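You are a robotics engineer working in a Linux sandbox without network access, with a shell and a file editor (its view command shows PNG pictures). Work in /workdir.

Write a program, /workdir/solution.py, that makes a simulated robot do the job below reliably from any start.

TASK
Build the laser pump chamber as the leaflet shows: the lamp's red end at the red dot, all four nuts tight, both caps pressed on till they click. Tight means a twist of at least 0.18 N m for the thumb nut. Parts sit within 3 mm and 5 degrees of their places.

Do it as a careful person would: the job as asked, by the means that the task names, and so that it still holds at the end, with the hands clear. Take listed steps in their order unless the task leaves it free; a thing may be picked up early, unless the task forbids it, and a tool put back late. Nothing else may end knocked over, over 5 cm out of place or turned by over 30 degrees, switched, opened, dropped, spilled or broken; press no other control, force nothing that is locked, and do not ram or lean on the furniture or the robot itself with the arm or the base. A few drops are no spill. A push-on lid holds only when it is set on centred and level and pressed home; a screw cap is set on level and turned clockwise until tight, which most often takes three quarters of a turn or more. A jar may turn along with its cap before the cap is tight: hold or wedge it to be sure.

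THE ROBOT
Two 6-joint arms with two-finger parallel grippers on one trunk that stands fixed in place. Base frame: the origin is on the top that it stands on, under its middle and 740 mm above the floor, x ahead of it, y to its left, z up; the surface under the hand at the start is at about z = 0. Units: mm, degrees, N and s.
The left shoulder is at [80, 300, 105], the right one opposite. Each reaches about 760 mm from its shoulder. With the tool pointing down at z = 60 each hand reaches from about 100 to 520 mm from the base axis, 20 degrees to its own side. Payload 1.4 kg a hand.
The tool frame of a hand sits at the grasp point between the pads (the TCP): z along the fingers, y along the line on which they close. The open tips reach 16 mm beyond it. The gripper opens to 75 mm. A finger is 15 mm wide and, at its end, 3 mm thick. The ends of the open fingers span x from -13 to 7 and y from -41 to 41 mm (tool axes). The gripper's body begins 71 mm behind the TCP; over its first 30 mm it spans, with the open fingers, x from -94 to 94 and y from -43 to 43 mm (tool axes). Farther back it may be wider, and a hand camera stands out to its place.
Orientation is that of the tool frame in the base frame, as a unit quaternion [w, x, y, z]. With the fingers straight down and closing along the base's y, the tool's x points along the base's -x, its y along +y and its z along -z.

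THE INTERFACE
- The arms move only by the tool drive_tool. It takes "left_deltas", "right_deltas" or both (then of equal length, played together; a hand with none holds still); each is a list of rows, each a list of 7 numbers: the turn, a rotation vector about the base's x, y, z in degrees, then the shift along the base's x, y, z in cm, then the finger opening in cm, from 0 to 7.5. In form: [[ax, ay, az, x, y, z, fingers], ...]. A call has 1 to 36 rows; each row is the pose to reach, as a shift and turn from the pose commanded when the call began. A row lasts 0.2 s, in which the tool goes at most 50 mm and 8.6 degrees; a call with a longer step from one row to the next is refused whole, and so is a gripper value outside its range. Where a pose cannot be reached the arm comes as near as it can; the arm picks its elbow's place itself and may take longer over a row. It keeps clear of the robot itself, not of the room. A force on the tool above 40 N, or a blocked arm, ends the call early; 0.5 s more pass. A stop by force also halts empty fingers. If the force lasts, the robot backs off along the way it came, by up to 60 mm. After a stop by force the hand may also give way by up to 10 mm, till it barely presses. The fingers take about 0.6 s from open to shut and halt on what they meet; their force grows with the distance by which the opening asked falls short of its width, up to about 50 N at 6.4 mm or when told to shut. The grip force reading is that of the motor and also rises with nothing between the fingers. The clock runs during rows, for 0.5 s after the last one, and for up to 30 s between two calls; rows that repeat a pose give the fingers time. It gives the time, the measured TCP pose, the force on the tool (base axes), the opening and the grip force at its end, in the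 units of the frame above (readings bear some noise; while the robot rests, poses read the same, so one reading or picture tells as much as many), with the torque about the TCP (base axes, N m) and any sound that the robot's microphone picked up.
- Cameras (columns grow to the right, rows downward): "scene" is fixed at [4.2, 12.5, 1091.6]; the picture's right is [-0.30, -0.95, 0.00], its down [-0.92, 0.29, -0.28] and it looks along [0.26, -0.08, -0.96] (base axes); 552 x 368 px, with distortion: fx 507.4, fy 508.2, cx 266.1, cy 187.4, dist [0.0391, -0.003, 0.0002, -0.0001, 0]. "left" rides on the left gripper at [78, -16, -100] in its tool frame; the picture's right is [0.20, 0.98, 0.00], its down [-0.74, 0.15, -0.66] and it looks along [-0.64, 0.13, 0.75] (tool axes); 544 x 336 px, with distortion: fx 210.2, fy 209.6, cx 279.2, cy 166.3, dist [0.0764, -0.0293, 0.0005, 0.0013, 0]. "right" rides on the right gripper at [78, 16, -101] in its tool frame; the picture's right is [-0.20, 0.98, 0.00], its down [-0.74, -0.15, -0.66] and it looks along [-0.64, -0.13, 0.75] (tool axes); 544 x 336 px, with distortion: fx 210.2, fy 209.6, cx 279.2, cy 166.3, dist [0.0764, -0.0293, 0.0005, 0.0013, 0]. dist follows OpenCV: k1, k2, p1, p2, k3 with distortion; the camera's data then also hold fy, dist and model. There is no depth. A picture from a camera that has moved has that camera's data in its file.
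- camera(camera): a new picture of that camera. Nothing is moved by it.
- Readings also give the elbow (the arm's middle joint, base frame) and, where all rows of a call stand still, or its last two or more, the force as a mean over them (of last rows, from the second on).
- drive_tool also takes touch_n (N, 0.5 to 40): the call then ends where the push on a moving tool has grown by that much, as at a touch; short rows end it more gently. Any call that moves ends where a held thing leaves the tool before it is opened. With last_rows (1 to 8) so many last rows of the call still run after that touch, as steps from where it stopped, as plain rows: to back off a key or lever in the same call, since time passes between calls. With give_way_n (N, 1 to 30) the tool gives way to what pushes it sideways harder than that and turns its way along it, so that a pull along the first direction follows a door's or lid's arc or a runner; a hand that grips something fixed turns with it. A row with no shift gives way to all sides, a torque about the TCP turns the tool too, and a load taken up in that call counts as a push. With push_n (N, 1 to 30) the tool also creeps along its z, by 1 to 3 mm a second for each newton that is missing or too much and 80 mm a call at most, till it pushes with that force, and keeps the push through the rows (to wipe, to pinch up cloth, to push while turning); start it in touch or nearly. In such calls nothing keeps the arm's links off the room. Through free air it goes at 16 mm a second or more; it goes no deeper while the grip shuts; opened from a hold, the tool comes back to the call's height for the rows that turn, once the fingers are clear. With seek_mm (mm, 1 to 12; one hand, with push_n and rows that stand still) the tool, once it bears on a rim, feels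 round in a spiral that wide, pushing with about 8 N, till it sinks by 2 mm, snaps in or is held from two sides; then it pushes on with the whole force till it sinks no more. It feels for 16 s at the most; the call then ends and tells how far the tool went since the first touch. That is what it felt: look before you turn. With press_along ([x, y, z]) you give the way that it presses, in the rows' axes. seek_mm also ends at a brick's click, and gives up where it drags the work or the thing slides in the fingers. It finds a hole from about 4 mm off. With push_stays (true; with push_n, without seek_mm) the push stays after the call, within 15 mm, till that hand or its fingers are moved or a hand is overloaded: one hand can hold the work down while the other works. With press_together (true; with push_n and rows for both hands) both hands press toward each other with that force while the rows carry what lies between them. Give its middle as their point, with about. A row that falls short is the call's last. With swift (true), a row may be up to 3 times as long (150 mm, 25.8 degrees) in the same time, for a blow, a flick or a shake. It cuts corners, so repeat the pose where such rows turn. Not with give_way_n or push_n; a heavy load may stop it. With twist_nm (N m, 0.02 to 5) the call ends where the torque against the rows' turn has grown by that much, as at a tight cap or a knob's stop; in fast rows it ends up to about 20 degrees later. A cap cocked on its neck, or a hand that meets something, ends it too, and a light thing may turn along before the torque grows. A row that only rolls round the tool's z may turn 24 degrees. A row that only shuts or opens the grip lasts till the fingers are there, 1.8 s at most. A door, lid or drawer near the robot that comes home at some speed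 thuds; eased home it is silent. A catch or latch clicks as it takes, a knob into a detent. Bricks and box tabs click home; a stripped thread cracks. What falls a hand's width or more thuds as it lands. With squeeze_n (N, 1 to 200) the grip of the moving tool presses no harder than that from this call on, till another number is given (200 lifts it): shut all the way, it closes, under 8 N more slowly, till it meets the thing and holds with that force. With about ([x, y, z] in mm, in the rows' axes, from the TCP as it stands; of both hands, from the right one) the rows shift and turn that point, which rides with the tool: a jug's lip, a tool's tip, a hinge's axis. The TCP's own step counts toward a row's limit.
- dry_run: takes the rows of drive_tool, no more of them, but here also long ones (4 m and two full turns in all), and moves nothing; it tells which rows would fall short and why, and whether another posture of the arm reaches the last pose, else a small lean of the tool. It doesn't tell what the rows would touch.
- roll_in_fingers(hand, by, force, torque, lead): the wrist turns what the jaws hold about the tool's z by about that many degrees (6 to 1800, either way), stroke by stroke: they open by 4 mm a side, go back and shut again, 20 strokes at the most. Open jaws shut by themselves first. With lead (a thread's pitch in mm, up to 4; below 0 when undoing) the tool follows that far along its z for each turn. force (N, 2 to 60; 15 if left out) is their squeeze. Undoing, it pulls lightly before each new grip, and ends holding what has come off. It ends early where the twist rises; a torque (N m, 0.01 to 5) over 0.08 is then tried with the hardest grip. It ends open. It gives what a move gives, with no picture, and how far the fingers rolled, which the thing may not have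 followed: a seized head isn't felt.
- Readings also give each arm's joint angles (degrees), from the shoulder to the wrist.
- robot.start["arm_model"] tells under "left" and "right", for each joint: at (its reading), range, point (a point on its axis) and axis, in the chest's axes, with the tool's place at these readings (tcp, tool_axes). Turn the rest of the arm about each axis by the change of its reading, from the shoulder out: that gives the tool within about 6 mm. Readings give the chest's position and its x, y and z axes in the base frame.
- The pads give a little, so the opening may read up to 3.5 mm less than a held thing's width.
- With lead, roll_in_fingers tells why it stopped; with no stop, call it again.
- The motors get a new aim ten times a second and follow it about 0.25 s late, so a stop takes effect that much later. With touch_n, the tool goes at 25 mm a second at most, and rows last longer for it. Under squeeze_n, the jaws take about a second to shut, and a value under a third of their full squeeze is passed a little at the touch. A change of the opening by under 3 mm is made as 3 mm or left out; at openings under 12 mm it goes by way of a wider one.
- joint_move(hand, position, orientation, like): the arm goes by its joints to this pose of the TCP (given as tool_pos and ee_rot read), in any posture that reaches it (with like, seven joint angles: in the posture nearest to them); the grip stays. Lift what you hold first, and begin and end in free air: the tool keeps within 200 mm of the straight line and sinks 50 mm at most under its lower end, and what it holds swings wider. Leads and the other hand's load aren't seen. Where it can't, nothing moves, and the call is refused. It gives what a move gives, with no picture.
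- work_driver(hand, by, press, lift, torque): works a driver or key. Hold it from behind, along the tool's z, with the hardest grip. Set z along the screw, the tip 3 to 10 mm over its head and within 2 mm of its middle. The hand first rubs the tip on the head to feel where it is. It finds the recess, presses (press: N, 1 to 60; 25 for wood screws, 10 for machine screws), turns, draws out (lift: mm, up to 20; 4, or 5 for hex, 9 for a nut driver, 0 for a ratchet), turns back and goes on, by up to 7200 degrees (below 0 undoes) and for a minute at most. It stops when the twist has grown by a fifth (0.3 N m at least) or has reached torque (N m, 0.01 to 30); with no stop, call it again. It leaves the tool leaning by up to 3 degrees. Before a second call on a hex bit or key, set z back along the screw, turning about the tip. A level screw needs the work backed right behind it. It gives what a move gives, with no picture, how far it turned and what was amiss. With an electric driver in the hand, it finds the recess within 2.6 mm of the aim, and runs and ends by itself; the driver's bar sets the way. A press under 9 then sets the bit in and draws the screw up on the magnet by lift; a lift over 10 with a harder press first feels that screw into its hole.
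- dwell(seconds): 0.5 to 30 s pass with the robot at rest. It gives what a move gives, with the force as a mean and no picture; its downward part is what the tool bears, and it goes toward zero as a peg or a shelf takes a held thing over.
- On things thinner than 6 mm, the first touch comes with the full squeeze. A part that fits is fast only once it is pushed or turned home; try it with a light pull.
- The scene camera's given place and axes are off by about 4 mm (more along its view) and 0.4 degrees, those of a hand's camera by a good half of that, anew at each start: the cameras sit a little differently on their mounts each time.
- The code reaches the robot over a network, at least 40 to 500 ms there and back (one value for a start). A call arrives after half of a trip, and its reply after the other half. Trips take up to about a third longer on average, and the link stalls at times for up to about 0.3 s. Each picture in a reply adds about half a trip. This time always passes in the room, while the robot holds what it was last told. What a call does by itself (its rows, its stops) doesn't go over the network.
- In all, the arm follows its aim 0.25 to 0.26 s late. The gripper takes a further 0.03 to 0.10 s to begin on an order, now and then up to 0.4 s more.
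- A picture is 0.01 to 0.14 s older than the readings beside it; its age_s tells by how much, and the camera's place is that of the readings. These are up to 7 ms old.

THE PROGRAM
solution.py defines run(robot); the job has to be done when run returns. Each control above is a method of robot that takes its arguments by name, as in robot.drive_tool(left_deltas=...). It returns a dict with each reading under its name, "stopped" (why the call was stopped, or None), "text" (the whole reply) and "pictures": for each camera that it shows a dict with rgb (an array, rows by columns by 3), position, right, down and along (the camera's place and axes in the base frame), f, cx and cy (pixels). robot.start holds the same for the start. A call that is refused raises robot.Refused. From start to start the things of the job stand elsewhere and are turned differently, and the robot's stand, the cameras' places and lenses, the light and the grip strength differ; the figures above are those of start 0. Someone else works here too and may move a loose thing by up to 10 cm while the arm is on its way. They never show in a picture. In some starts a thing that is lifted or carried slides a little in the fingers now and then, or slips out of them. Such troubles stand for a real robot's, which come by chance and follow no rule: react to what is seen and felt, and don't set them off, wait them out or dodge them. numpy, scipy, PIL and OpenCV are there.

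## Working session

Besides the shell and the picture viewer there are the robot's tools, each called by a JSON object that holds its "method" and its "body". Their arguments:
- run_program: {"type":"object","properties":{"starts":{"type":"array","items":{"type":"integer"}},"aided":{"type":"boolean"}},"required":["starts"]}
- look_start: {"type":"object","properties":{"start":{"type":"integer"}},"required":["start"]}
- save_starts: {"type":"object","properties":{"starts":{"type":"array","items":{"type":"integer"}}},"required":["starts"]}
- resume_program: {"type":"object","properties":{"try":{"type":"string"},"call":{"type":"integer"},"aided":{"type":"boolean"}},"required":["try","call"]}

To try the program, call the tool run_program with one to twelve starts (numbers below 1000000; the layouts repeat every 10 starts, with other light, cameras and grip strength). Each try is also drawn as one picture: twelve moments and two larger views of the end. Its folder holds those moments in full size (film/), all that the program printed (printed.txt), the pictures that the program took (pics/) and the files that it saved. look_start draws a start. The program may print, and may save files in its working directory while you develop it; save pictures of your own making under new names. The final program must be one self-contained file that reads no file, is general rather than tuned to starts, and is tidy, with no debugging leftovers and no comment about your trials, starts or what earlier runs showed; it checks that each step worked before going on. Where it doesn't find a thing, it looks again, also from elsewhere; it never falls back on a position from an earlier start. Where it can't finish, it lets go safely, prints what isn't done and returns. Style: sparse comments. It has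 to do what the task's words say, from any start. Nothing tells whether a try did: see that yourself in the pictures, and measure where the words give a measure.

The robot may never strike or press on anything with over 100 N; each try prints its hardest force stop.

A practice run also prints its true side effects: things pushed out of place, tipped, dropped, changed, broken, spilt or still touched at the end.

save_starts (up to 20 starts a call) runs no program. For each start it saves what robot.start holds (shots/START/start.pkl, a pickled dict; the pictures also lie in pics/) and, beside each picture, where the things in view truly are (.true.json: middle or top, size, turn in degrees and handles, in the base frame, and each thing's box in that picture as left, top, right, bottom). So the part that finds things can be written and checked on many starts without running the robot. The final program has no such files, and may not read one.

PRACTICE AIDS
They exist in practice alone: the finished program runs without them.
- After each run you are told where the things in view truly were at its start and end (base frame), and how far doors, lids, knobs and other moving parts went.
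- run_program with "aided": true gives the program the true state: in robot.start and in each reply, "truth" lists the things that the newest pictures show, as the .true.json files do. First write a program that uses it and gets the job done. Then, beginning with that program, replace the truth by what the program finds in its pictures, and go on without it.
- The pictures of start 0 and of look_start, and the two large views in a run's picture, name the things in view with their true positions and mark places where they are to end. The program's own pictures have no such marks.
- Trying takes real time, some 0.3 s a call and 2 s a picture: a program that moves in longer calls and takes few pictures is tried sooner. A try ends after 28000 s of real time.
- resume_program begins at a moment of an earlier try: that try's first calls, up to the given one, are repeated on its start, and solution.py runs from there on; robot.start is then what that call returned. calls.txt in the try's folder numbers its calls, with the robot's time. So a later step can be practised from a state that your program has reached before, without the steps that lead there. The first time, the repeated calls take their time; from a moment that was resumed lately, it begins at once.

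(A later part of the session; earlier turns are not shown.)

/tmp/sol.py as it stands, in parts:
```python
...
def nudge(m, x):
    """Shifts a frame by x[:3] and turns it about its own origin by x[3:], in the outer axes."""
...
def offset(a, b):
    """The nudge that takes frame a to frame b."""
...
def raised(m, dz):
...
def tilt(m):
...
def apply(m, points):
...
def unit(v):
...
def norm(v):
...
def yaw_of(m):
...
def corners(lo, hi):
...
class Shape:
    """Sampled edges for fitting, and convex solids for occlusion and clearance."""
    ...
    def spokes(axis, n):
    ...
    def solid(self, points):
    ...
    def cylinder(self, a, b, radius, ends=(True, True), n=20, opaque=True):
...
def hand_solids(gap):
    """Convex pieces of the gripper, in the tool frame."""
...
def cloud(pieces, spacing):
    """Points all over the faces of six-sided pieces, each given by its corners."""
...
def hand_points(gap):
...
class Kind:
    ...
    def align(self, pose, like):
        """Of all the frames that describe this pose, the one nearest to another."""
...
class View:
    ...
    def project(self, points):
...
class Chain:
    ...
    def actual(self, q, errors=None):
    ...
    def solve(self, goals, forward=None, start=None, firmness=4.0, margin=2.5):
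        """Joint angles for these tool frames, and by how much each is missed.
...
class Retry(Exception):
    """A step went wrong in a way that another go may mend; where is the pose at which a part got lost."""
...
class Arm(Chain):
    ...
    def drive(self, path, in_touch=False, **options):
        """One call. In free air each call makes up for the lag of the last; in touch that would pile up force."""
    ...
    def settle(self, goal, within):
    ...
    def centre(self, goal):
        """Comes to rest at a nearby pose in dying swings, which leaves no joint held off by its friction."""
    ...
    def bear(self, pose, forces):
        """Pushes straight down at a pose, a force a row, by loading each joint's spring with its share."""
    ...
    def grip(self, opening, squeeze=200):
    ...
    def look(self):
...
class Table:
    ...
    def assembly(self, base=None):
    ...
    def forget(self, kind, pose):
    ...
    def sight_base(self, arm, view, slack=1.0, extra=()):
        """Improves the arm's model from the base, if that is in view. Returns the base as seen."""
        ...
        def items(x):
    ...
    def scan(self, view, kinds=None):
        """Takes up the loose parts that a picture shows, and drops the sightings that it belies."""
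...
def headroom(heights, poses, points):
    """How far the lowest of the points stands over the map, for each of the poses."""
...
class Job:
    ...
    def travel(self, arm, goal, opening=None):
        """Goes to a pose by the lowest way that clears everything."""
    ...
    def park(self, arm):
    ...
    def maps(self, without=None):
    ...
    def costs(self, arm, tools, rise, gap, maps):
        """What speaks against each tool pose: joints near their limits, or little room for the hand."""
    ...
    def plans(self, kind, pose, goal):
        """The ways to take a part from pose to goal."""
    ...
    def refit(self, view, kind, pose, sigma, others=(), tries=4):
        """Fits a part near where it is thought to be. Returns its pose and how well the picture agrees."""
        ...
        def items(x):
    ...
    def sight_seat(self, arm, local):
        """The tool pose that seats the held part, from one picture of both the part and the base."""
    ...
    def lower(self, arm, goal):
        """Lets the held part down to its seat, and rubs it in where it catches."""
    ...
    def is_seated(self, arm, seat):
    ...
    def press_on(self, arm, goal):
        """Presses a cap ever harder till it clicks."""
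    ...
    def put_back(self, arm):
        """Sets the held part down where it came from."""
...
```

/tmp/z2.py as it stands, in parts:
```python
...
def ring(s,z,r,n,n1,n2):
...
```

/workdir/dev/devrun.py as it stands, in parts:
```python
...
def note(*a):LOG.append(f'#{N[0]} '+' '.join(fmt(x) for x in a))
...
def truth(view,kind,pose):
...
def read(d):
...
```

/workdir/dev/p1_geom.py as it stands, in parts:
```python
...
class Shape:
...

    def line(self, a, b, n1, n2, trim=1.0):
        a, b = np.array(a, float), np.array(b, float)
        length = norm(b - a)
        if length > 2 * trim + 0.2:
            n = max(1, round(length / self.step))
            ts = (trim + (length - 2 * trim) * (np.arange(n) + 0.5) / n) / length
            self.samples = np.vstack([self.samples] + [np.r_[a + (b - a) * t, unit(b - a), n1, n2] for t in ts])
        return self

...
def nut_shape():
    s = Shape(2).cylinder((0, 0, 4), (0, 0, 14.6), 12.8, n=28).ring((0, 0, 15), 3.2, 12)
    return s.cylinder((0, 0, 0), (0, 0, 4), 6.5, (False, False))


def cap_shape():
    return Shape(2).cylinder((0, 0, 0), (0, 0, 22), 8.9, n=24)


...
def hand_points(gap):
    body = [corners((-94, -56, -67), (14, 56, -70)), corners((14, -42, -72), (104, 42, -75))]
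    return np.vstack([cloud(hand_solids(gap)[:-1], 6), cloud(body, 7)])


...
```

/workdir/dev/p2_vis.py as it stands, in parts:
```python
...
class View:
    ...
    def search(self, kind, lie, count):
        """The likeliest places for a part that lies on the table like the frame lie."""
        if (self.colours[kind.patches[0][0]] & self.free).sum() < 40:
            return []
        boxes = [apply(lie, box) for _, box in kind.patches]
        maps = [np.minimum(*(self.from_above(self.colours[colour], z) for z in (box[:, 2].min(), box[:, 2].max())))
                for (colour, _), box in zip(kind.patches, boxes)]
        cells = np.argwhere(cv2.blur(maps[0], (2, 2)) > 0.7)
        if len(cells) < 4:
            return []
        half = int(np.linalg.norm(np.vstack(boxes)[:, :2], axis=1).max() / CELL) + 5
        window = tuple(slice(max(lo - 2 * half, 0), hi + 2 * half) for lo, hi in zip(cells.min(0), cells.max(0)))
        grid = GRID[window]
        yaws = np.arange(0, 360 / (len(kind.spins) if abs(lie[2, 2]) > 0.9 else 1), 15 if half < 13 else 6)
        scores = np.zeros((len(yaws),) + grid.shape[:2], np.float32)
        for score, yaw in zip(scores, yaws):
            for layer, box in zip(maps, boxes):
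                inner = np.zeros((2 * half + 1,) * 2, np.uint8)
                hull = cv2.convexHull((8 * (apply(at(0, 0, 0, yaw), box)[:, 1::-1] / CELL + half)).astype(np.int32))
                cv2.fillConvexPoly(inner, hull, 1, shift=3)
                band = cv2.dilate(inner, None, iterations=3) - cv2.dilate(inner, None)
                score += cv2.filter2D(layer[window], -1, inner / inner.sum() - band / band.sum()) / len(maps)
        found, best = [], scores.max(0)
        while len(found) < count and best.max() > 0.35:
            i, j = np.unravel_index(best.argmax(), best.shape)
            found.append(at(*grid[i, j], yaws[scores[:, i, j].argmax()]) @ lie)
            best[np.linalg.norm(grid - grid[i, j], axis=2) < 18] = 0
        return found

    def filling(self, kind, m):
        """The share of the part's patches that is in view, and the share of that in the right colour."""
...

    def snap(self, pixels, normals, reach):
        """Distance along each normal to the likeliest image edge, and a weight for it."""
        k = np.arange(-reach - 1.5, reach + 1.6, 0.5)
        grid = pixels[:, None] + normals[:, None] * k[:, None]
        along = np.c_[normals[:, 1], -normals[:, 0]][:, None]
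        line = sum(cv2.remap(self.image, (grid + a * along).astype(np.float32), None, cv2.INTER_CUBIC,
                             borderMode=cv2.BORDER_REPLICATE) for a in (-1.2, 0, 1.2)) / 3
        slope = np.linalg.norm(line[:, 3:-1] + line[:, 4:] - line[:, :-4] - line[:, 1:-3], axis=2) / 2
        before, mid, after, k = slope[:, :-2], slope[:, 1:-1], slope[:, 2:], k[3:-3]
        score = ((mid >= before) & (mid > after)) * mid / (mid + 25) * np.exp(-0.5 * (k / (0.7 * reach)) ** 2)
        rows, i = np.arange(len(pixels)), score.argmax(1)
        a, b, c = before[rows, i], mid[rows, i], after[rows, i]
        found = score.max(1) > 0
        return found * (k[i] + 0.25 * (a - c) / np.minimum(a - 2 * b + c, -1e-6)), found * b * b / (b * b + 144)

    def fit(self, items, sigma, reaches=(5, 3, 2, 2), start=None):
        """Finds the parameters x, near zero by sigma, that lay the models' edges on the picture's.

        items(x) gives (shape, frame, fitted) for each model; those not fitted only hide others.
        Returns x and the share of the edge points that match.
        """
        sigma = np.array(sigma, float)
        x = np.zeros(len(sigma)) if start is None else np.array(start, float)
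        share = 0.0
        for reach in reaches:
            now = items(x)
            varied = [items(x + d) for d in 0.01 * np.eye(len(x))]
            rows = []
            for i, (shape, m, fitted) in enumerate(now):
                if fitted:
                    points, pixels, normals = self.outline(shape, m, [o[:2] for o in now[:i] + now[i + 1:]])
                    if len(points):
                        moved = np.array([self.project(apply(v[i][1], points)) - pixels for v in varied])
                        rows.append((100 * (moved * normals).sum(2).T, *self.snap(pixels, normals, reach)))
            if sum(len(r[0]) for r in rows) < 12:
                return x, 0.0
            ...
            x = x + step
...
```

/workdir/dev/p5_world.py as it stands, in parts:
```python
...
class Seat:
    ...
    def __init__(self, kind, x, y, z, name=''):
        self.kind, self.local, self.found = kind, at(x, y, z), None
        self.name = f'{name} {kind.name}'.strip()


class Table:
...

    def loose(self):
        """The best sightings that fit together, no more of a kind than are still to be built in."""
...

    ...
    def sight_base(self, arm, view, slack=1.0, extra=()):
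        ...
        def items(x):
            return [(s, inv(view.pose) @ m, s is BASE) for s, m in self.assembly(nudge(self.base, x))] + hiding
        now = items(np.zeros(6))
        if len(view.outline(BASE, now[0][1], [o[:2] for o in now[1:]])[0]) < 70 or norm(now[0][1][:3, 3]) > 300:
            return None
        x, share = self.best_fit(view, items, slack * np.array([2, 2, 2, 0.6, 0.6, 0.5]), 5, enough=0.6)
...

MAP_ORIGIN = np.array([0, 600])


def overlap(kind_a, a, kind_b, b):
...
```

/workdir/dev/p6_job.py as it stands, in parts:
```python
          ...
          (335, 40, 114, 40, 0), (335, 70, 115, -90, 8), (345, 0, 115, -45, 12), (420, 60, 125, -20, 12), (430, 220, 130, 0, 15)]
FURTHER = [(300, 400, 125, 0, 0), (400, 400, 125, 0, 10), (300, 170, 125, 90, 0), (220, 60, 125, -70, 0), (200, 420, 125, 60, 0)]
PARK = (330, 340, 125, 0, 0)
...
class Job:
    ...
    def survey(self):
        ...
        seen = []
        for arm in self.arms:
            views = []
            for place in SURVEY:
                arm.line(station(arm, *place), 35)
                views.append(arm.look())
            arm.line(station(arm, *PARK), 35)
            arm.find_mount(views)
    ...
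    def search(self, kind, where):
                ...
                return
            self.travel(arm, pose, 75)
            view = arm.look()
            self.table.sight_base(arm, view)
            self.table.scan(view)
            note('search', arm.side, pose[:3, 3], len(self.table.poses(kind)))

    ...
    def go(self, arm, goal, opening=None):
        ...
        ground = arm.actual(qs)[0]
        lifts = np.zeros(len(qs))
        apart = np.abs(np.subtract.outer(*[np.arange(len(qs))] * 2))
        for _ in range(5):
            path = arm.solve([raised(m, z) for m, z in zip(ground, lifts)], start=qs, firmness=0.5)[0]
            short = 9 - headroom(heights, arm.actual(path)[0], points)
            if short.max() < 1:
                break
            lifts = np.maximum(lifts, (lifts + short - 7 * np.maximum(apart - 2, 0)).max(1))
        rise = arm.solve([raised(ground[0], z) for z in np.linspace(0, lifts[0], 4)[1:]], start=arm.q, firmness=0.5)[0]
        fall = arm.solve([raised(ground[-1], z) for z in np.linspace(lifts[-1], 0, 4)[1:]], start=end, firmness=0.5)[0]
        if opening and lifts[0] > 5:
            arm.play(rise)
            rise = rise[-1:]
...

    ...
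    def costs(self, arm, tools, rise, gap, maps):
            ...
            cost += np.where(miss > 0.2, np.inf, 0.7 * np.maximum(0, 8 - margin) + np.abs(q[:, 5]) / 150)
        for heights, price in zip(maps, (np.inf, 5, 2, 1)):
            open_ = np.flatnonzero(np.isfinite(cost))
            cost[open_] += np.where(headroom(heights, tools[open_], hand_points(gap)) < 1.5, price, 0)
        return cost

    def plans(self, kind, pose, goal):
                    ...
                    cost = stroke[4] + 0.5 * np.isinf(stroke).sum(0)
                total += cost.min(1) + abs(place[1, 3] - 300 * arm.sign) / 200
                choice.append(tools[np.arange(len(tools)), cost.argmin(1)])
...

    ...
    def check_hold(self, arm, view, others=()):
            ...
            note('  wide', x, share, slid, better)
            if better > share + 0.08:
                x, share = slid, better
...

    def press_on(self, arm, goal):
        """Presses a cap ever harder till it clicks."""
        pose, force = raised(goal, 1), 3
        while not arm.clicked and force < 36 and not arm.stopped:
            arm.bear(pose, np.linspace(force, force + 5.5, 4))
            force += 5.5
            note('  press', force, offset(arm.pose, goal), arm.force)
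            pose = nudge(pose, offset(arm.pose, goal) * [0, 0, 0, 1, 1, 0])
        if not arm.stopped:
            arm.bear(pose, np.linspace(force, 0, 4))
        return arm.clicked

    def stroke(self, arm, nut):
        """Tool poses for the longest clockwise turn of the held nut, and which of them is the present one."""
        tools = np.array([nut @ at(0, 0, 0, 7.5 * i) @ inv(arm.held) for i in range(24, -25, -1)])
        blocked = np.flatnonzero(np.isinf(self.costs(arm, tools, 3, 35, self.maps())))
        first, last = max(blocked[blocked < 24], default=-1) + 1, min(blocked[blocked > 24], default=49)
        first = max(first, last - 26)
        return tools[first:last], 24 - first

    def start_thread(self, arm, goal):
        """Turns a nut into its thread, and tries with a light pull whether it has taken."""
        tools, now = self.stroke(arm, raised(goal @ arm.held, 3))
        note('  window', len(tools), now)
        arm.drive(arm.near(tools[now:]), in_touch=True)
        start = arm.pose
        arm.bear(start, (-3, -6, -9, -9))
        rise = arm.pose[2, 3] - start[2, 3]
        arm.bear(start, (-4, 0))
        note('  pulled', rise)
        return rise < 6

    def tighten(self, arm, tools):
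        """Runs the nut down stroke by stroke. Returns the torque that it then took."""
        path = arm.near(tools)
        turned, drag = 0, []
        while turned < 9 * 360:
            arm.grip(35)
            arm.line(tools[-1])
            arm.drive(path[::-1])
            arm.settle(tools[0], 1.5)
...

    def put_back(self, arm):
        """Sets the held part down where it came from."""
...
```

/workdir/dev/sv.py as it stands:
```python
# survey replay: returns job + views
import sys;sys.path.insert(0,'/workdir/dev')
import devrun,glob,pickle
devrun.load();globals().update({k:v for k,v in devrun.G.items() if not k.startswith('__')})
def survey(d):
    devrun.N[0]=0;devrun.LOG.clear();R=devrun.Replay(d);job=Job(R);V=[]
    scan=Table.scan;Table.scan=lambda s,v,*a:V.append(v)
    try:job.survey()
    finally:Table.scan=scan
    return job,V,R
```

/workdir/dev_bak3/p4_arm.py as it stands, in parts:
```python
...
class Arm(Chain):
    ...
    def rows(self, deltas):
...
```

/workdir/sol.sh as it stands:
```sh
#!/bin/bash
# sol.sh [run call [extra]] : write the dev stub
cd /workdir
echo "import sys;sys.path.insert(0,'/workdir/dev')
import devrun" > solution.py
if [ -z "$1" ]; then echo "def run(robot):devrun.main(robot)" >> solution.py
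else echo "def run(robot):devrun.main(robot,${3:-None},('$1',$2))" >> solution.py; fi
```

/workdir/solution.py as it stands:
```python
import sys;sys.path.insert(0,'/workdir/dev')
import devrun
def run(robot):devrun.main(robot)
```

```bash
cd /workdir && rm -rf dev_bak4 && cp -r dev dev_bak4 && python3 - <<'EOF'
import re
def sub(f,a,b,n=1):
    s=open(f).read();assert a in s,(f,a);open(f,'w').write(s.replace(a,b,n))
p1,p2,p3,p4,p5,p6=['dev/'+x+'.py' for x in('p1_geom','p2_vis','p3_kin','p4_arm','p5_world','p6_job')]
sub(p1,'''    s = Shape(2).cylinder((0, 0, 4), (0, 0, 14.6), 12.8, n=28).ring((0, 0, 15), 3.2, 12)
    return s.cylinder((0, 0, 0), (0, 0, 4), 6.5, (False, False))''','''    s = Shape(2).cylinder((0, 0, 4.7), (0, 0, 13.5), 12.85, n=28).cylinder((0, 0, 0), (0, 0, 4.7), 6.5, (False, False))
    s.solid([z * UP + radius * e for z, radius in ((13, 13.2), (15, 12.3)) for e in s.spokes(UP, 12)])
    return s.ring((0, 0, 15), 12, 28).ring((0, 0, 15), 3.1, 16)''')
sub(p1,"cylinder((0, 0, 0), (0, 0, 22), 8.9, n=24)","cylinder((0, 0, 0.2), (0, 0, 21.3), 8.85, n=24)")
sub(p1,'''    return np.vstack([cloud(hand_solids(gap)[:-1], 6), cloud(body, 7)])
''','''    wrist = [corners((-84, -40, -130), (-4, 40, -200)), corners((50, -42, -100), (104, 42, -130))]
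    return np.vstack([cloud(hand_solids(gap)[:-1], 6), cloud(body, 7), *wrist])
''')
# the cover as a second reference, the wall
sub(p5,'''            return [(s, inv(view.pose) @ m, s is BASE) for s, m in self.assembly(nudge(self.base, x))] + hiding
        now = items(np.zeros(6))
        if len(view.outline(BASE, now[0][1], [o[:2] for o in now[1:]])[0]) < 70 or norm(now[0][1][:3, 3]) > 300:
            return None''','''            return [(shape, inv(view.pose) @ m, shape in (BASE, COVER.shape))
                    for shape, m in self.assembly(nudge(self.base, x))] + hiding
        now = items(np.zeros(6))
        if len(view.matches(now)) < 70 or norm(now[0][1][:3, 3]) > 300:
            return None''')
sub(p2,'''    def snap(self''','''    def outlines(self, items):
        """The outline of each fitted model in a list of (shape, frame, fitted); the rest only hide them."""
        for i, (shape, m, fitted) in enumerate(items):
            if fitted:
                outline = self.outline(shape, m, [other[:2] for other in items[:i] + items[i + 1:]])
                if len(outline[0]):
                    yield i, *outline

    def snap(self''')
sub(p5,"len(view.matches(now)) < 70","sum(len(outline[1]) for outline in view.outlines(now)) < 70")
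sub(p2,'''        items(x) gives (shape, frame, fitted) for each model; those not fitted only hide others.
        Returns x and the share of the edge points that match.''','''        items(x) lists the models. Returns x and the share of the edge points that match.''')
sub(p2,'''            now = items(x)
            varied''','''            varied''')
sub(p2,'''            for i, (shape, m, fitted) in enumerate(now):
                if fitted:
                    points, pixels, normals = self.outline(shape, m, [o[:2] for o in now[:i] + now[i + 1:]])
                    if len(points):
                        moved = np.array([self.project(apply(v[i][1], points)) - pixels for v in varied])
                        rows.append((100 * (moved * normals).sum(2).T, *self.snap(pixels, normals, reach)))
''','''            for i, points, pixels, normals in self.outlines(items(x)):
                moved = np.array([self.project(apply(v[i][1], points)) - pixels for v in varied])
                rows.append((100 * (moved * normals).sum(2).T, *self.snap(pixels, normals, reach)))
''')
sub(p2,'''            found.append(at(*grid[i, j], yaws[scores[:, i, j].argmax()]) @ lie)
''','''            place, pivot = at(*grid[i, j], yaws[scores[:, i, j].argmax()]), boxes[0].mean(0)
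            spins = (0, -6, 6, -12, 12) if norm(pivot[:2]) > 30 else (0,)
            found.append([place @ at(*pivot, spin) @ at(*-pivot) @ lie for spin in spins])
''')
sub(p2,'''        return found

    def filling''','''        return sum(found, [])

    def filling''')
sub(p5,'''    def loose(self):''','''    def wall_room(self, poses, points):
        """How far the points stay from the wall on the right, for each of the poses."""
        return (poses[:, 1, :3] @ points.T).min(1) + poses[:, 1, 3] - self.base[1, 3] + WALL

    def loose(self):''')
sub(p5,'''MAP_ORIGIN = np.array([0, 600])
''','''MAP_ORIGIN = np.array([0, 600])
WALL = 445
''')
sub(p6,'''        lifts = np.zeros(len(qs))
        apart = np.abs(np.subtract.outer(*[np.arange(len(qs))] * 2))
        for _ in range(5):
            path = arm.solve([raised(m, z) for m, z in zip(ground, lifts)], start=qs, firmness=0.5)[0]
            short = 9 - headroom(heights, arm.actual(path)[0], points)
            if short.max() < 1:
                break
            lifts = np.maximum(lifts, (lifts + short - 7 * np.maximum(apart - 2, 0)).max(1))
        rise = arm.solve([raised(ground[0], z) for z in np.linspace(0, lifts[0], 4)[1:]], start=arm.q, firmness=0.5)[0]
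        fall = arm.solve([raised(ground[-1], z) for z in np.linspace(lifts[-1], 0, 4)[1:]], start=end, firmness=0.5)[0]
        if opening and lifts[0] > 5:
''','''        detour = np.zeros((len(qs), 2))  # to the left, and up
        slope = 7 * np.maximum(np.abs(np.subtract.outer(*[np.arange(len(qs))] * 2)) - 2, 0)[..., None]

        def shifted(poses, shifts, start):
            return arm.solve(np.array([at(0, *shift) for shift in shifts]) @ poses, start=start, firmness=0.5)[0]
        for _ in range(5):
            path = shifted(ground, detour, qs)
            poses = arm.actual(path)[0]
            short = np.c_[14 - self.table.wall_room(poses, points), 9 - headroom(heights, poses, points)]
            if short.max() < 1:
                break
            detour = np.maximum(detour, (detour + short - slope).max(1))
        rise = shifted(ground[0], np.linspace(0, detour[0], 4)[1:], arm.q)
        fall = shifted(ground[-1], np.linspace(detour[-1], 0, 4)[1:], end)
        if opening and detour[0, 1] > 5:
''')
sub(p6,'''        for heights, price in zip(maps, (np.inf, 5, 2, 1)):
            open_ = np.flatnonzero(np.isfinite(cost))
            cost[open_] += np.where(headroom(heights, tools[open_], hand_points(gap)) < 1.5, price, 0)
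        return cost
''','''        room = self.table.wall_room(tools, hand_points(gap))
        cost += np.where(room < 6, np.inf, np.maximum(0, 25 - room) / 4)
        for heights, price in zip(maps, (np.inf, 5, 2, 1)):
            open_ = np.flatnonzero(np.isfinite(cost))
            cost[open_] += np.where(headroom(heights, tools[open_], hand_points(gap)) < 1.5, price, 0)
        sight = np.linspace(arm.mount[:3, 3], (14, 0, -2), 20)
        return cost + 4 * (headroom(maps[1], raised(tools, rise), sight) < 5)

    def blindness(self, arm, tools):
        """A price for poses from which the camera sees little of the base."""
        cameras = tools @ arm.mount
        ahead = (unit(self.table.base[:3, 3] - cameras[:, :3, 3]) * cameras[:, :3, 2]).sum(1)
        return np.maximum(0, np.degrees(np.arccos(ahead)) - 35) / 12
''')
sub(p6,'''                total += cost.min(1)''','''                if place is goal:
                    cost += self.blindness(arm, raised(tools.reshape(-1, 4, 4), rise)).reshape(cost.shape)
                total += cost.min(1)''')
sub(p6,"FURTHER = [(300, 400, 125, 0, 0), (400, 400, 125, 0, 10), (300, 170, 125, 90, 0), (220, 60, 125, -70, 0), (200, 420, 125, 60, 0)]",
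"FURTHER = [(300, 360, 125, 0, 0), (400, 360, 125, 0, 10), (300, 170, 125, 90, 0), (220, 60, 125, -70, 0), (220, 340, 125, 60, 0)]")
s=open(p6).read()
a=s.index('    def press_on(self');b=s.index('    def put_back(self')
s=s[:a]+'''    def press_on(self, arm, goal):
        """Presses on a cap with shut fingertips, ever harder, till it clicks."""
        pose, force = raised(goal, 19), 0
        arm.line(raised(pose, 9))
        arm.grip(0, 30)
        arm.centre(raised(pose, 9))
        arm.line(raised(pose, 1), 5)
        note('  on top', offset(arm.pose, pose))
        while not arm.clicked and force < 44 and not arm.stopped:
            arm.bear(pose, np.linspace(force, force + 6, 4))
            force += 6
            note('  press', force, offset(arm.pose, pose), arm.force)
        if not arm.stopped:
            arm.bear(pose, np.linspace(force, 0, 4))
        arm.line(raised(pose, 16))
        return arm.clicked

    def stroke(self, arm, nut):
        """Joint angles for the longest clockwise turn of the held nut."""
        tools = np.array([nut @ at(0, 0, 0, 7.5 * i) @ inv(arm.held) for i in range(24, -25, -1)])
        blocked = np.flatnonzero(np.isinf(self.costs(arm, tools, 3, 35, self.maps())))
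        first, last = max(blocked[blocked < 24], default=-1) + 1, min(blocked[blocked > 24], default=49)
        return arm.solve(tools[max(min(first, 24), min(last - 26, 24)):last][:35], firmness=2, margin=1.5)[0]

    def start_thread(self, arm, goal):
        """Turns a nut into its thread, and tries with a light pull whether it has taken."""
        path = self.stroke(arm, raised(goal @ arm.held, 3))
        note('  window', len(path), arm.place_on(path))
        arm.drive(path[arm.place_on(path):], in_touch=True)
        start = arm.pose
        arm.bear(start, (-3, -6, -9, -9))
        rise = arm.pose[2, 3] - start[2, 3]
        arm.bear(start, (-4, 0))
        note('  pulled', rise)
        return rise < 6

    def tighten(self, arm, goal):
        """Runs a nut down stroke by stroke till it is tight."""
        path = self.stroke(arm, raised(goal @ arm.held, 2.5))
        turned, drags, snug = 0, [], False
        while turned < 9 * 360:
            arm.grip(35)
            arm.drive(path[arm.place_on(path)::-1])
            arm.settle(arm.actual(path[:1])[0][0], 1.5)
            if (snug or turned > 6.3 * 360) and self.torque_up(arm, path, np.median([0.04] + drags[:6])) > 0.26:
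                return True
            arm.grip(0, 28)
            if arm.gap < 20:
                break
            arm.drive(path[arm.place_on(path):], in_touch=True, twist_nm=0.15)
            snug = bool(arm.stopped)
            drags += [] if snug else [arm.torque]
            turned += 7.5 * arm.place_on(path) + 5
            note('  stroke', turned, arm.torque, arm.gap, offset(arm.pose, arm.actual(path[-1:])[0][0]))
        return False

    def torque_up(self, arm, path, drag):
        """Twists on slowly with the hardest grip. Returns the torque reached beyond the wrist's own drag."""
        arm.grip(0)
        readings = [0]
        for t in np.arange(0.4, min(4.1, len(path) - 1), 0.4):
            arm.drive(np.array([[np.interp(t, range(len(path)), joint) for joint in path.T]]), in_touch=True)
            readings.append(arm.torque - drag)
            if min(readings[-2:]) > 0.33:
                break
        note('  torque', drag, np.array(readings) * 10)
        arm.line(arm.pose, in_touch=True)
        return np.mean(readings[-2:])

    def let_go(self, arm, rise):
        arm.kind = None
        arm.line(arm.pose, in_touch=True)
        arm.grip(arm.gap + 9)
        arm.line(raised(arm.pose, rise))

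    def place(self, arm, seat, tool):
        table, kind = self.table, seat.kind
        goal = table.base @ kind.align(seat.local, inv(table.base) @ tool @ arm.held) @ inv(arm.held)
        hover = raised(goal, kind.entry + 12)
        self.travel(arm, hover)
        arm.clicked = False
        for _ in range(4):
            arm.centre(hover)
            goal = self.sight_seat(arm, seat.local)
            if self.lower(arm, goal) and (self.start_thread(arm, goal) if kind is NUT else
                                          kind.axis == 2 or self.is_seated(arm, seat)):
                break
            note('  AGAIN', truth(arm.look(), kind, arm.pose @ arm.held))
            arm.line(raised(arm.pose, hover[2, 3] - arm.pose[2, 3]), 10, in_touch=True)
            arm.line(hover)
        else:
            raise Retry(f'the {kind.name} does not go into its seat')
        seat.found = kind.align(seat.local, inv(table.base) @ arm.pose @ arm.held)
        if kind is NUT:
            arm.kind = None
            seat.fast = self.tighten(arm, goal)
        self.let_go(arm, kind.entry + 16)
        if kind in CAPS.values():
            seat.fast = self.press_on(arm, goal)
        self.check_seat(arm, seat)

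    def check_seat(self, arm, seat):
        table, kind, local = self.table, seat.kind, seat.found
        view = arm.look()
        seat.found = None
        base = table.sight_base(arm, view, extra=[(kind.shape, table.base @ local)])
        pose, share = self.refit(view, kind, (table.base if base is None else base) @ local, [1.5, 1.5, 2, 1, 1, 1],
                                 table.assembly(base))
        note('PLACED', seat.name, seat.fast, share, base is not None, offset(local, inv(table.base if base is None else base) @ pose), truth(view, kind, None))
        seat.found = local

'''+s[b:]
open(p6,'w').write(s)
sub(p5,"self.kind, self.local, self.found = kind, at(x, y, z), None","self.kind, self.local, self.found, self.fast = kind, at(x, y, z), None, kind.axis != 2")
sub(p4,'''    def line(self''','''    def place_on(self, path):
        return int(np.abs(path - self.q).max(1).argmin())

    def line(self''')
sub(p6,'''            if better > share + 0.08:''','''            if better > share + 0.15 and better > 0.55:''')
sub(p6,'''        for arm in self.arms:
            self.park(arm)
        print('Not done:', [seat.name for seat in self.table.seats if seat.found is None])''','''        for arm in self.arms:
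            try:
                self.park(arm)
            except Retry as trouble:
                print(f'Trouble with parking: {trouble}.')
        print('Not done:', [seat.name for seat in self.table.seats if seat.found is None or not seat.fast])''')
sub(p6,'''            self.travel(arm, pose, 75)
            view = arm.look()''','''            try:
                self.travel(arm, pose, 75)
            except Retry:
                continue
            view = arm.look()''')
EOF
cat > /tmp/t1.py <<'EOF'
exec(open('/workdir/dev/sv.py').read())
for d in sys.argv[1:]:
    job,V,R=survey(d);t=time.time() if 0 else 0
    for v in V:job.table.scan(v)
    L=job.table.loose();print(d,len(L),sorted(k.name for k,m in L))
    for s in job.table.seats:
        P=[p for m in job.table.poses(s.kind) for p in job.plans(s.kind,m,job.table.base@s.local)]
        if P:
            p=min(P,key=lambda p:p.cost);print(s.name,len(P),round(p.cost,1),p.arm.side,round(180-tilt(p.take)),round(yaw_of(p.take)),round(yaw_of(p.put)));job.table.forget(s.kind,p.pose)
        else:print(s.name,'NONE')
        s.found=s.local
EOF
export OMP_NUM_THREADS=1; python3 /tmp/t1.py runs/019_start18 > /tmp/o1 2>&1 & python3 /tmp/t1.py runs/019_start0 > /tmp/o2 2>&1; wait; cat /tmp/o1 /tmp/o2
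```

```text
runs/019_start18 15 ['arched reflector', 'blue cap', 'clamp', 'clamp', 'cover', 'flat reflector', 'lamp', 'laser rod', 'orange cap', 'saddle', 'saddle', 'thumb nut', 'thumb nut', 'thumb nut', 'thumb nut']
right saddle 112 2.8 right 0 -12 -1
left saddle 62 4.3 left 0 -20 -1
flat reflector 26 4.3 left 0 26 -91
laser rod 20 3.1 left 0 75 -91
lamp 19 3.3 left 0 -105 -91
arched reflector 21 2.8 left 0 4 -91
right clamp 20 5.7 right 0 -23 -1
left clamp 7 7.1 right 20 -33 -1
cover 12 3.4 right 5 -1 -1
far right thumb nut 35 3.4 right 5 30 89
near left thumb nut 28 4.7 left 0 75 -1
far left thumb nut 12 7.7 left 20 -60 29
near right thumb nut 11 4.1 right 0 -60 89
blue cap 15 5.3 left 5 -30 -1
orange cap 7 7.2 left 20 -30 -1
runs/019_start0 15 ['arched reflector', 'blue cap', 'clamp', 'clamp', 'cover', 'flat reflector', 'lamp', 'laser rod', 'orange cap', 'saddle', 'saddle', 'thumb nut', 'thumb nut', 'thumb nut', 'thumb nut']
right saddle 114 2.4 right 0 5 -1
left saddle 67 5.3 left 0 -175 -1
flat reflector 28 3.6 left 0 -16 -91
laser rod 22 3.0 left 0 67 -91
lamp 14 3.2 left 0 -113 -91
arched reflector 23 2.3 left 0 -9 -91
right clamp 26 5.0 right 0 10 -1
left clamp 12 7.1 right 20 2 -1
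cover 13 3.0 right 5 -3 -1
far right thumb nut 33 3.4 right 5 15 89
near left thumb nut 31 3.4 left 0 -60 -1
far left thumb nut 17 6.7 left 15 -75 14
near right thumb nut 11 2.9 right 0 0 104
blue cap 11 4.3 left 0 -30 -1
orange cap 9 5.7 left 0 -30 -166
```

```bash
cd /workdir && ./sol.sh
```

```text
(no output)
```

{"method": "run_program", "body": {"starts": [20,21,23], "aided": true}}

```text
start 20: the program ran to its end; ended at 1718 s after 732 calls; force stops 0; side effects: none; picture: runs/020_start20/film.png
truly, at the start (base frame, mm): tube saddle middle [202.0, -166.0, 12.0], turned -84.0 degrees; tube clamp middle [298.0, -282.0, 9.0], turned -78.0 degrees; tube saddle middle [279.0, -215.0, 12.0], turned -84.0 degrees; tube clamp middle [265.0, -351.0, 9.0], turned -87.0 degrees; flat reflector middle [442.0, 209.0, 7.0], turned -14.0 degrees; arched reflector middle [441.0, 345.0, 15.0], turned -6.0 degrees; laser rod middle [331.0, 272.0, 20.0], turned -111.0 degrees; arc lamp middle [286.0, 289.0, 20.0], turned -111.0 degrees; chamber cover middle [449.0, -284.0, 13.0], turned -91.0 degrees; thumb nut middle [451.0, 44.0, 8.0], turned -65.0 degrees; thumb nut middle [485.0, -23.0, 8.0], turned -90.0 degrees; thumb nut middle [365.0, -160.0, 8.0], turned -78.0 degrees; thumb nut middle [422.0, -155.0, 8.0], turned -119.0 degrees; blue port cap middle [448.0, 90.0, 11.0], turned -98.0 degrees; orange port cap middle [443.0, 134.0, 11.0], turned -112.0 degrees; tube rest middle [309.0, 281.0, 10.0], turned -111.0 degrees
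truly, at the end (base frame, mm): tube saddle middle [333.0, 55.0, 32.0], turned 90.0 degrees; tube clamp middle [332.0, -54.0, 53.0], turned -90.0 degrees; tube saddle middle [333.0, -54.0, 32.0], turned -90.0 degrees; laser rod middle [346.0, -1.0, 44.0], turned 90.0 degrees; arc lamp middle [320.0, 0.0, 44.0], turned -90.0 degrees; chamber cover middle [333.0, -1.0, 75.0], turned -90.0 degrees; thumb nut middle [297.0, 54.0, 77.0], turned -100.0 degrees; thumb nut middle [369.0, 54.0, 77.0], turned -24.0 degrees; thumb nut middle [369.0, -54.0, 77.0], turned -17.0 degrees; thumb nut middle [297.0, -54.0, 77.0], turned -68.0 degrees; blue port cap middle [363.0, 107.0, 32.0], turned -69.0 degrees; orange port cap middle [363.0, -107.0, 32.0], turned -87.0 degrees; tube rest middle [307.0, 281.0, 10.0], turned -111.0 degrees; push knob middle [333.0, 550.0, 9.0], turned -90.0 degrees; push knob middle [283.0, 550.0, 9.0], turned -90.0 degrees; push knob middle [383.0, 550.0, 9.0], turned -90.0 degrees
Trouble with the flat reflector: the flat reflector is not where it was.
Trouble with the arched reflector: the arched reflector slipped out of the fingers.
Not done: []

start 21: the program ran to its end; ended at 523 s after 224 calls; force stops 0; side effects: none; picture: runs/020_start21/film.png
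truly, at the start (base frame, mm): tube saddle middle [288.0, -216.0, 12.0], turned -84.0 degrees; tube clamp middle [289.0, -325.0, 9.0], turned -94.0 degrees; tube saddle middle [254.0, -273.0, 12.0], turned -111.0 degrees; tube clamp middle [258.0, -400.0, 9.0], turned -68.0 degrees; flat reflector middle [437.0, 137.0, 7.0], turned 3.0 degrees; arched reflector middle [530.0, 231.0, 15.0], turned -9.0 degrees; laser rod middle [304.0, 209.0, 20.0], turned -108.0 degrees; arc lamp middle [259.0, 224.0, 20.0], turned -108.0 degrees; chamber cover middle [449.0, -347.0, 13.0], turned -106.0 degrees; thumb nut middle [460.0, -18.0, 8.0], turned -95.0 degrees; thumb nut middle [440.0, -71.0, 8.0], turned -102.0 degrees; thumb nut middle [478.0, -129.0, 8.0], turned -79.0 degrees; thumb nut middle [437.0, -205.0, 8.0], turned -104.0 degrees; blue port cap middle [456.0, 51.0, 11.0], turned -84.0 degrees; orange port cap middle [492.0, 27.0, 11.0], turned -101.0 degrees; tube rest middle [282.0, 216.0, 10.0], turned -108.0 degrees
truly, at the end (base frame, mm): tube saddle middle [333.0, 3.0, 32.0], turned -90.0 degrees; tube clamp middle [289.0, -325.0, 9.0], turned -94.0 degrees; tube saddle middle [333.0, -104.0, 32.0], turned -91.0 degrees; tube clamp middle [258.0, -400.0, 9.0], turned -68.0 degrees; flat reflector middle [333.0, -50.0, 27.0], turned -90.0 degrees; arched reflector middle [530.0, 231.0, 15.0], turned -9.0 degrees; laser rod middle [346.0, -51.0, 44.0], turned -90.0 degrees; arc lamp middle [320.0, -49.0, 44.0], turned -90.0 degrees; chamber cover middle [449.0, -347.0, 13.0], turned -106.0 degrees; thumb nut middle [460.0, -18.0, 8.0], turned -95.0 degrees; thumb nut middle [440.0, -71.0, 8.0], turned -102.0 degrees; thumb nut middle [478.0, -129.0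, 8.0], turned -79.0 degrees; thumb nut middle [437.0, -205.0, 8.0], turned -104.0 degrees; blue port cap middle [456.0, 51.0, 11.0], turned -84.0 degrees; orange port cap middle [492.0, 27.0, 11.0], turned -101.0 degrees; tube rest middle [282.0, 215.0, 10.0], turned -111.0 degrees
The arched reflector is nowhere to be seen.
Not done: ['arched reflector', 'right clamp', 'left clamp', 'cover', 'far right thumb nut', 'near left thumb nut', 'far left thumb nut', 'near right thumb nut', 'blue cap', 'orange cap']

start 23: the program ran to its end; ended at 2095 s after 765 calls; force stops 0; side effects: none; picture: runs/020_start23/film.png
truly, at the start (base frame, mm): tube saddle middle [203.0, -182.0, 12.0], turned -92.0 degrees; tube clamp middle [254.0, -247.0, 9.0], turned -91.0 degrees; tube saddle middle [335.0, -167.0, 12.0], turned -99.0 degrees; tube clamp middle [260.0, -315.0, 9.0], turned -84.0 degrees; flat reflector middle [440.0, 180.0, 7.0], turned 0.0 degrees; arched reflector middle [467.0, 283.0, 15.0], turned 29.0 degrees; laser rod middle [329.0, 296.0, 20.0], turned -74.0 degrees; arc lamp middle [283.0, 283.0, 20.0], turned -74.0 degrees; chamber cover middle [444.0, -307.0, 13.0], turned -104.0 degrees; thumb nut middle [452.0, 48.0, 8.0], turned -88.0 degrees; thumb nut middle [492.0, 3.0, 8.0], turned -103.0 degrees; thumb nut middle [428.0, -85.0, 8.0], turned -79.0 degrees; thumb nut middle [441.0, -150.0, 8.0], turned -81.0 degrees; blue port cap middle [421.0, 112.0, 11.0], turned -103.0 degrees; orange port cap middle [484.0, 122.0, 11.0], turned -94.0 degrees; tube rest middle [307.0, 290.0, 10.0], turned -74.0 degrees
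truly, at the end (base frame, mm): tube saddle middle [334.0, -54.0, 32.0], turned -90.0 degrees; tube clamp middle [333.0, 54.0, 53.0], turned -90.0 degrees; tube saddle middle [333.0, 55.0, 32.0], turned -90.0 degrees; tube clamp middle [333.0, -54.0, 53.0], turned -90.0 degrees; flat reflector middle [333.0, 1.0, 27.0], turned -90.0 degrees; laser rod middle [346.0, 1.0, 44.0], turned -90.0 degrees; arc lamp middle [320.0, 1.0, 44.0], turned -90.0 degrees; chamber cover middle [333.0, -1.0, 75.0], turned -90.0 degrees; thumb nut middle [297.0, 54.0, 77.0], turned -137.0 degrees; thumb nut middle [297.0, -54.0, 77.0], turned -55.0 degrees; thumb nut middle [369.0, 54.0, 77.0], turned -57.0 degrees; thumb nut middle [369.0, -54.0, 77.0], turned -30.0 degrees; blue port cap middle [363.0, 107.0, 32.0], turned -73.0 degrees; orange port cap middle [363.0, -107.0, 32.0], turned -67.0 degrees; tube rest middle [306.0, 289.0, 10.0], turned -74.0 degrees; push knob middle [333.0, 550.0, 9.0], turned -90.0 degrees
Trouble with the far left thumb nut: the thumb nut is not where it was.
Not done: []
```

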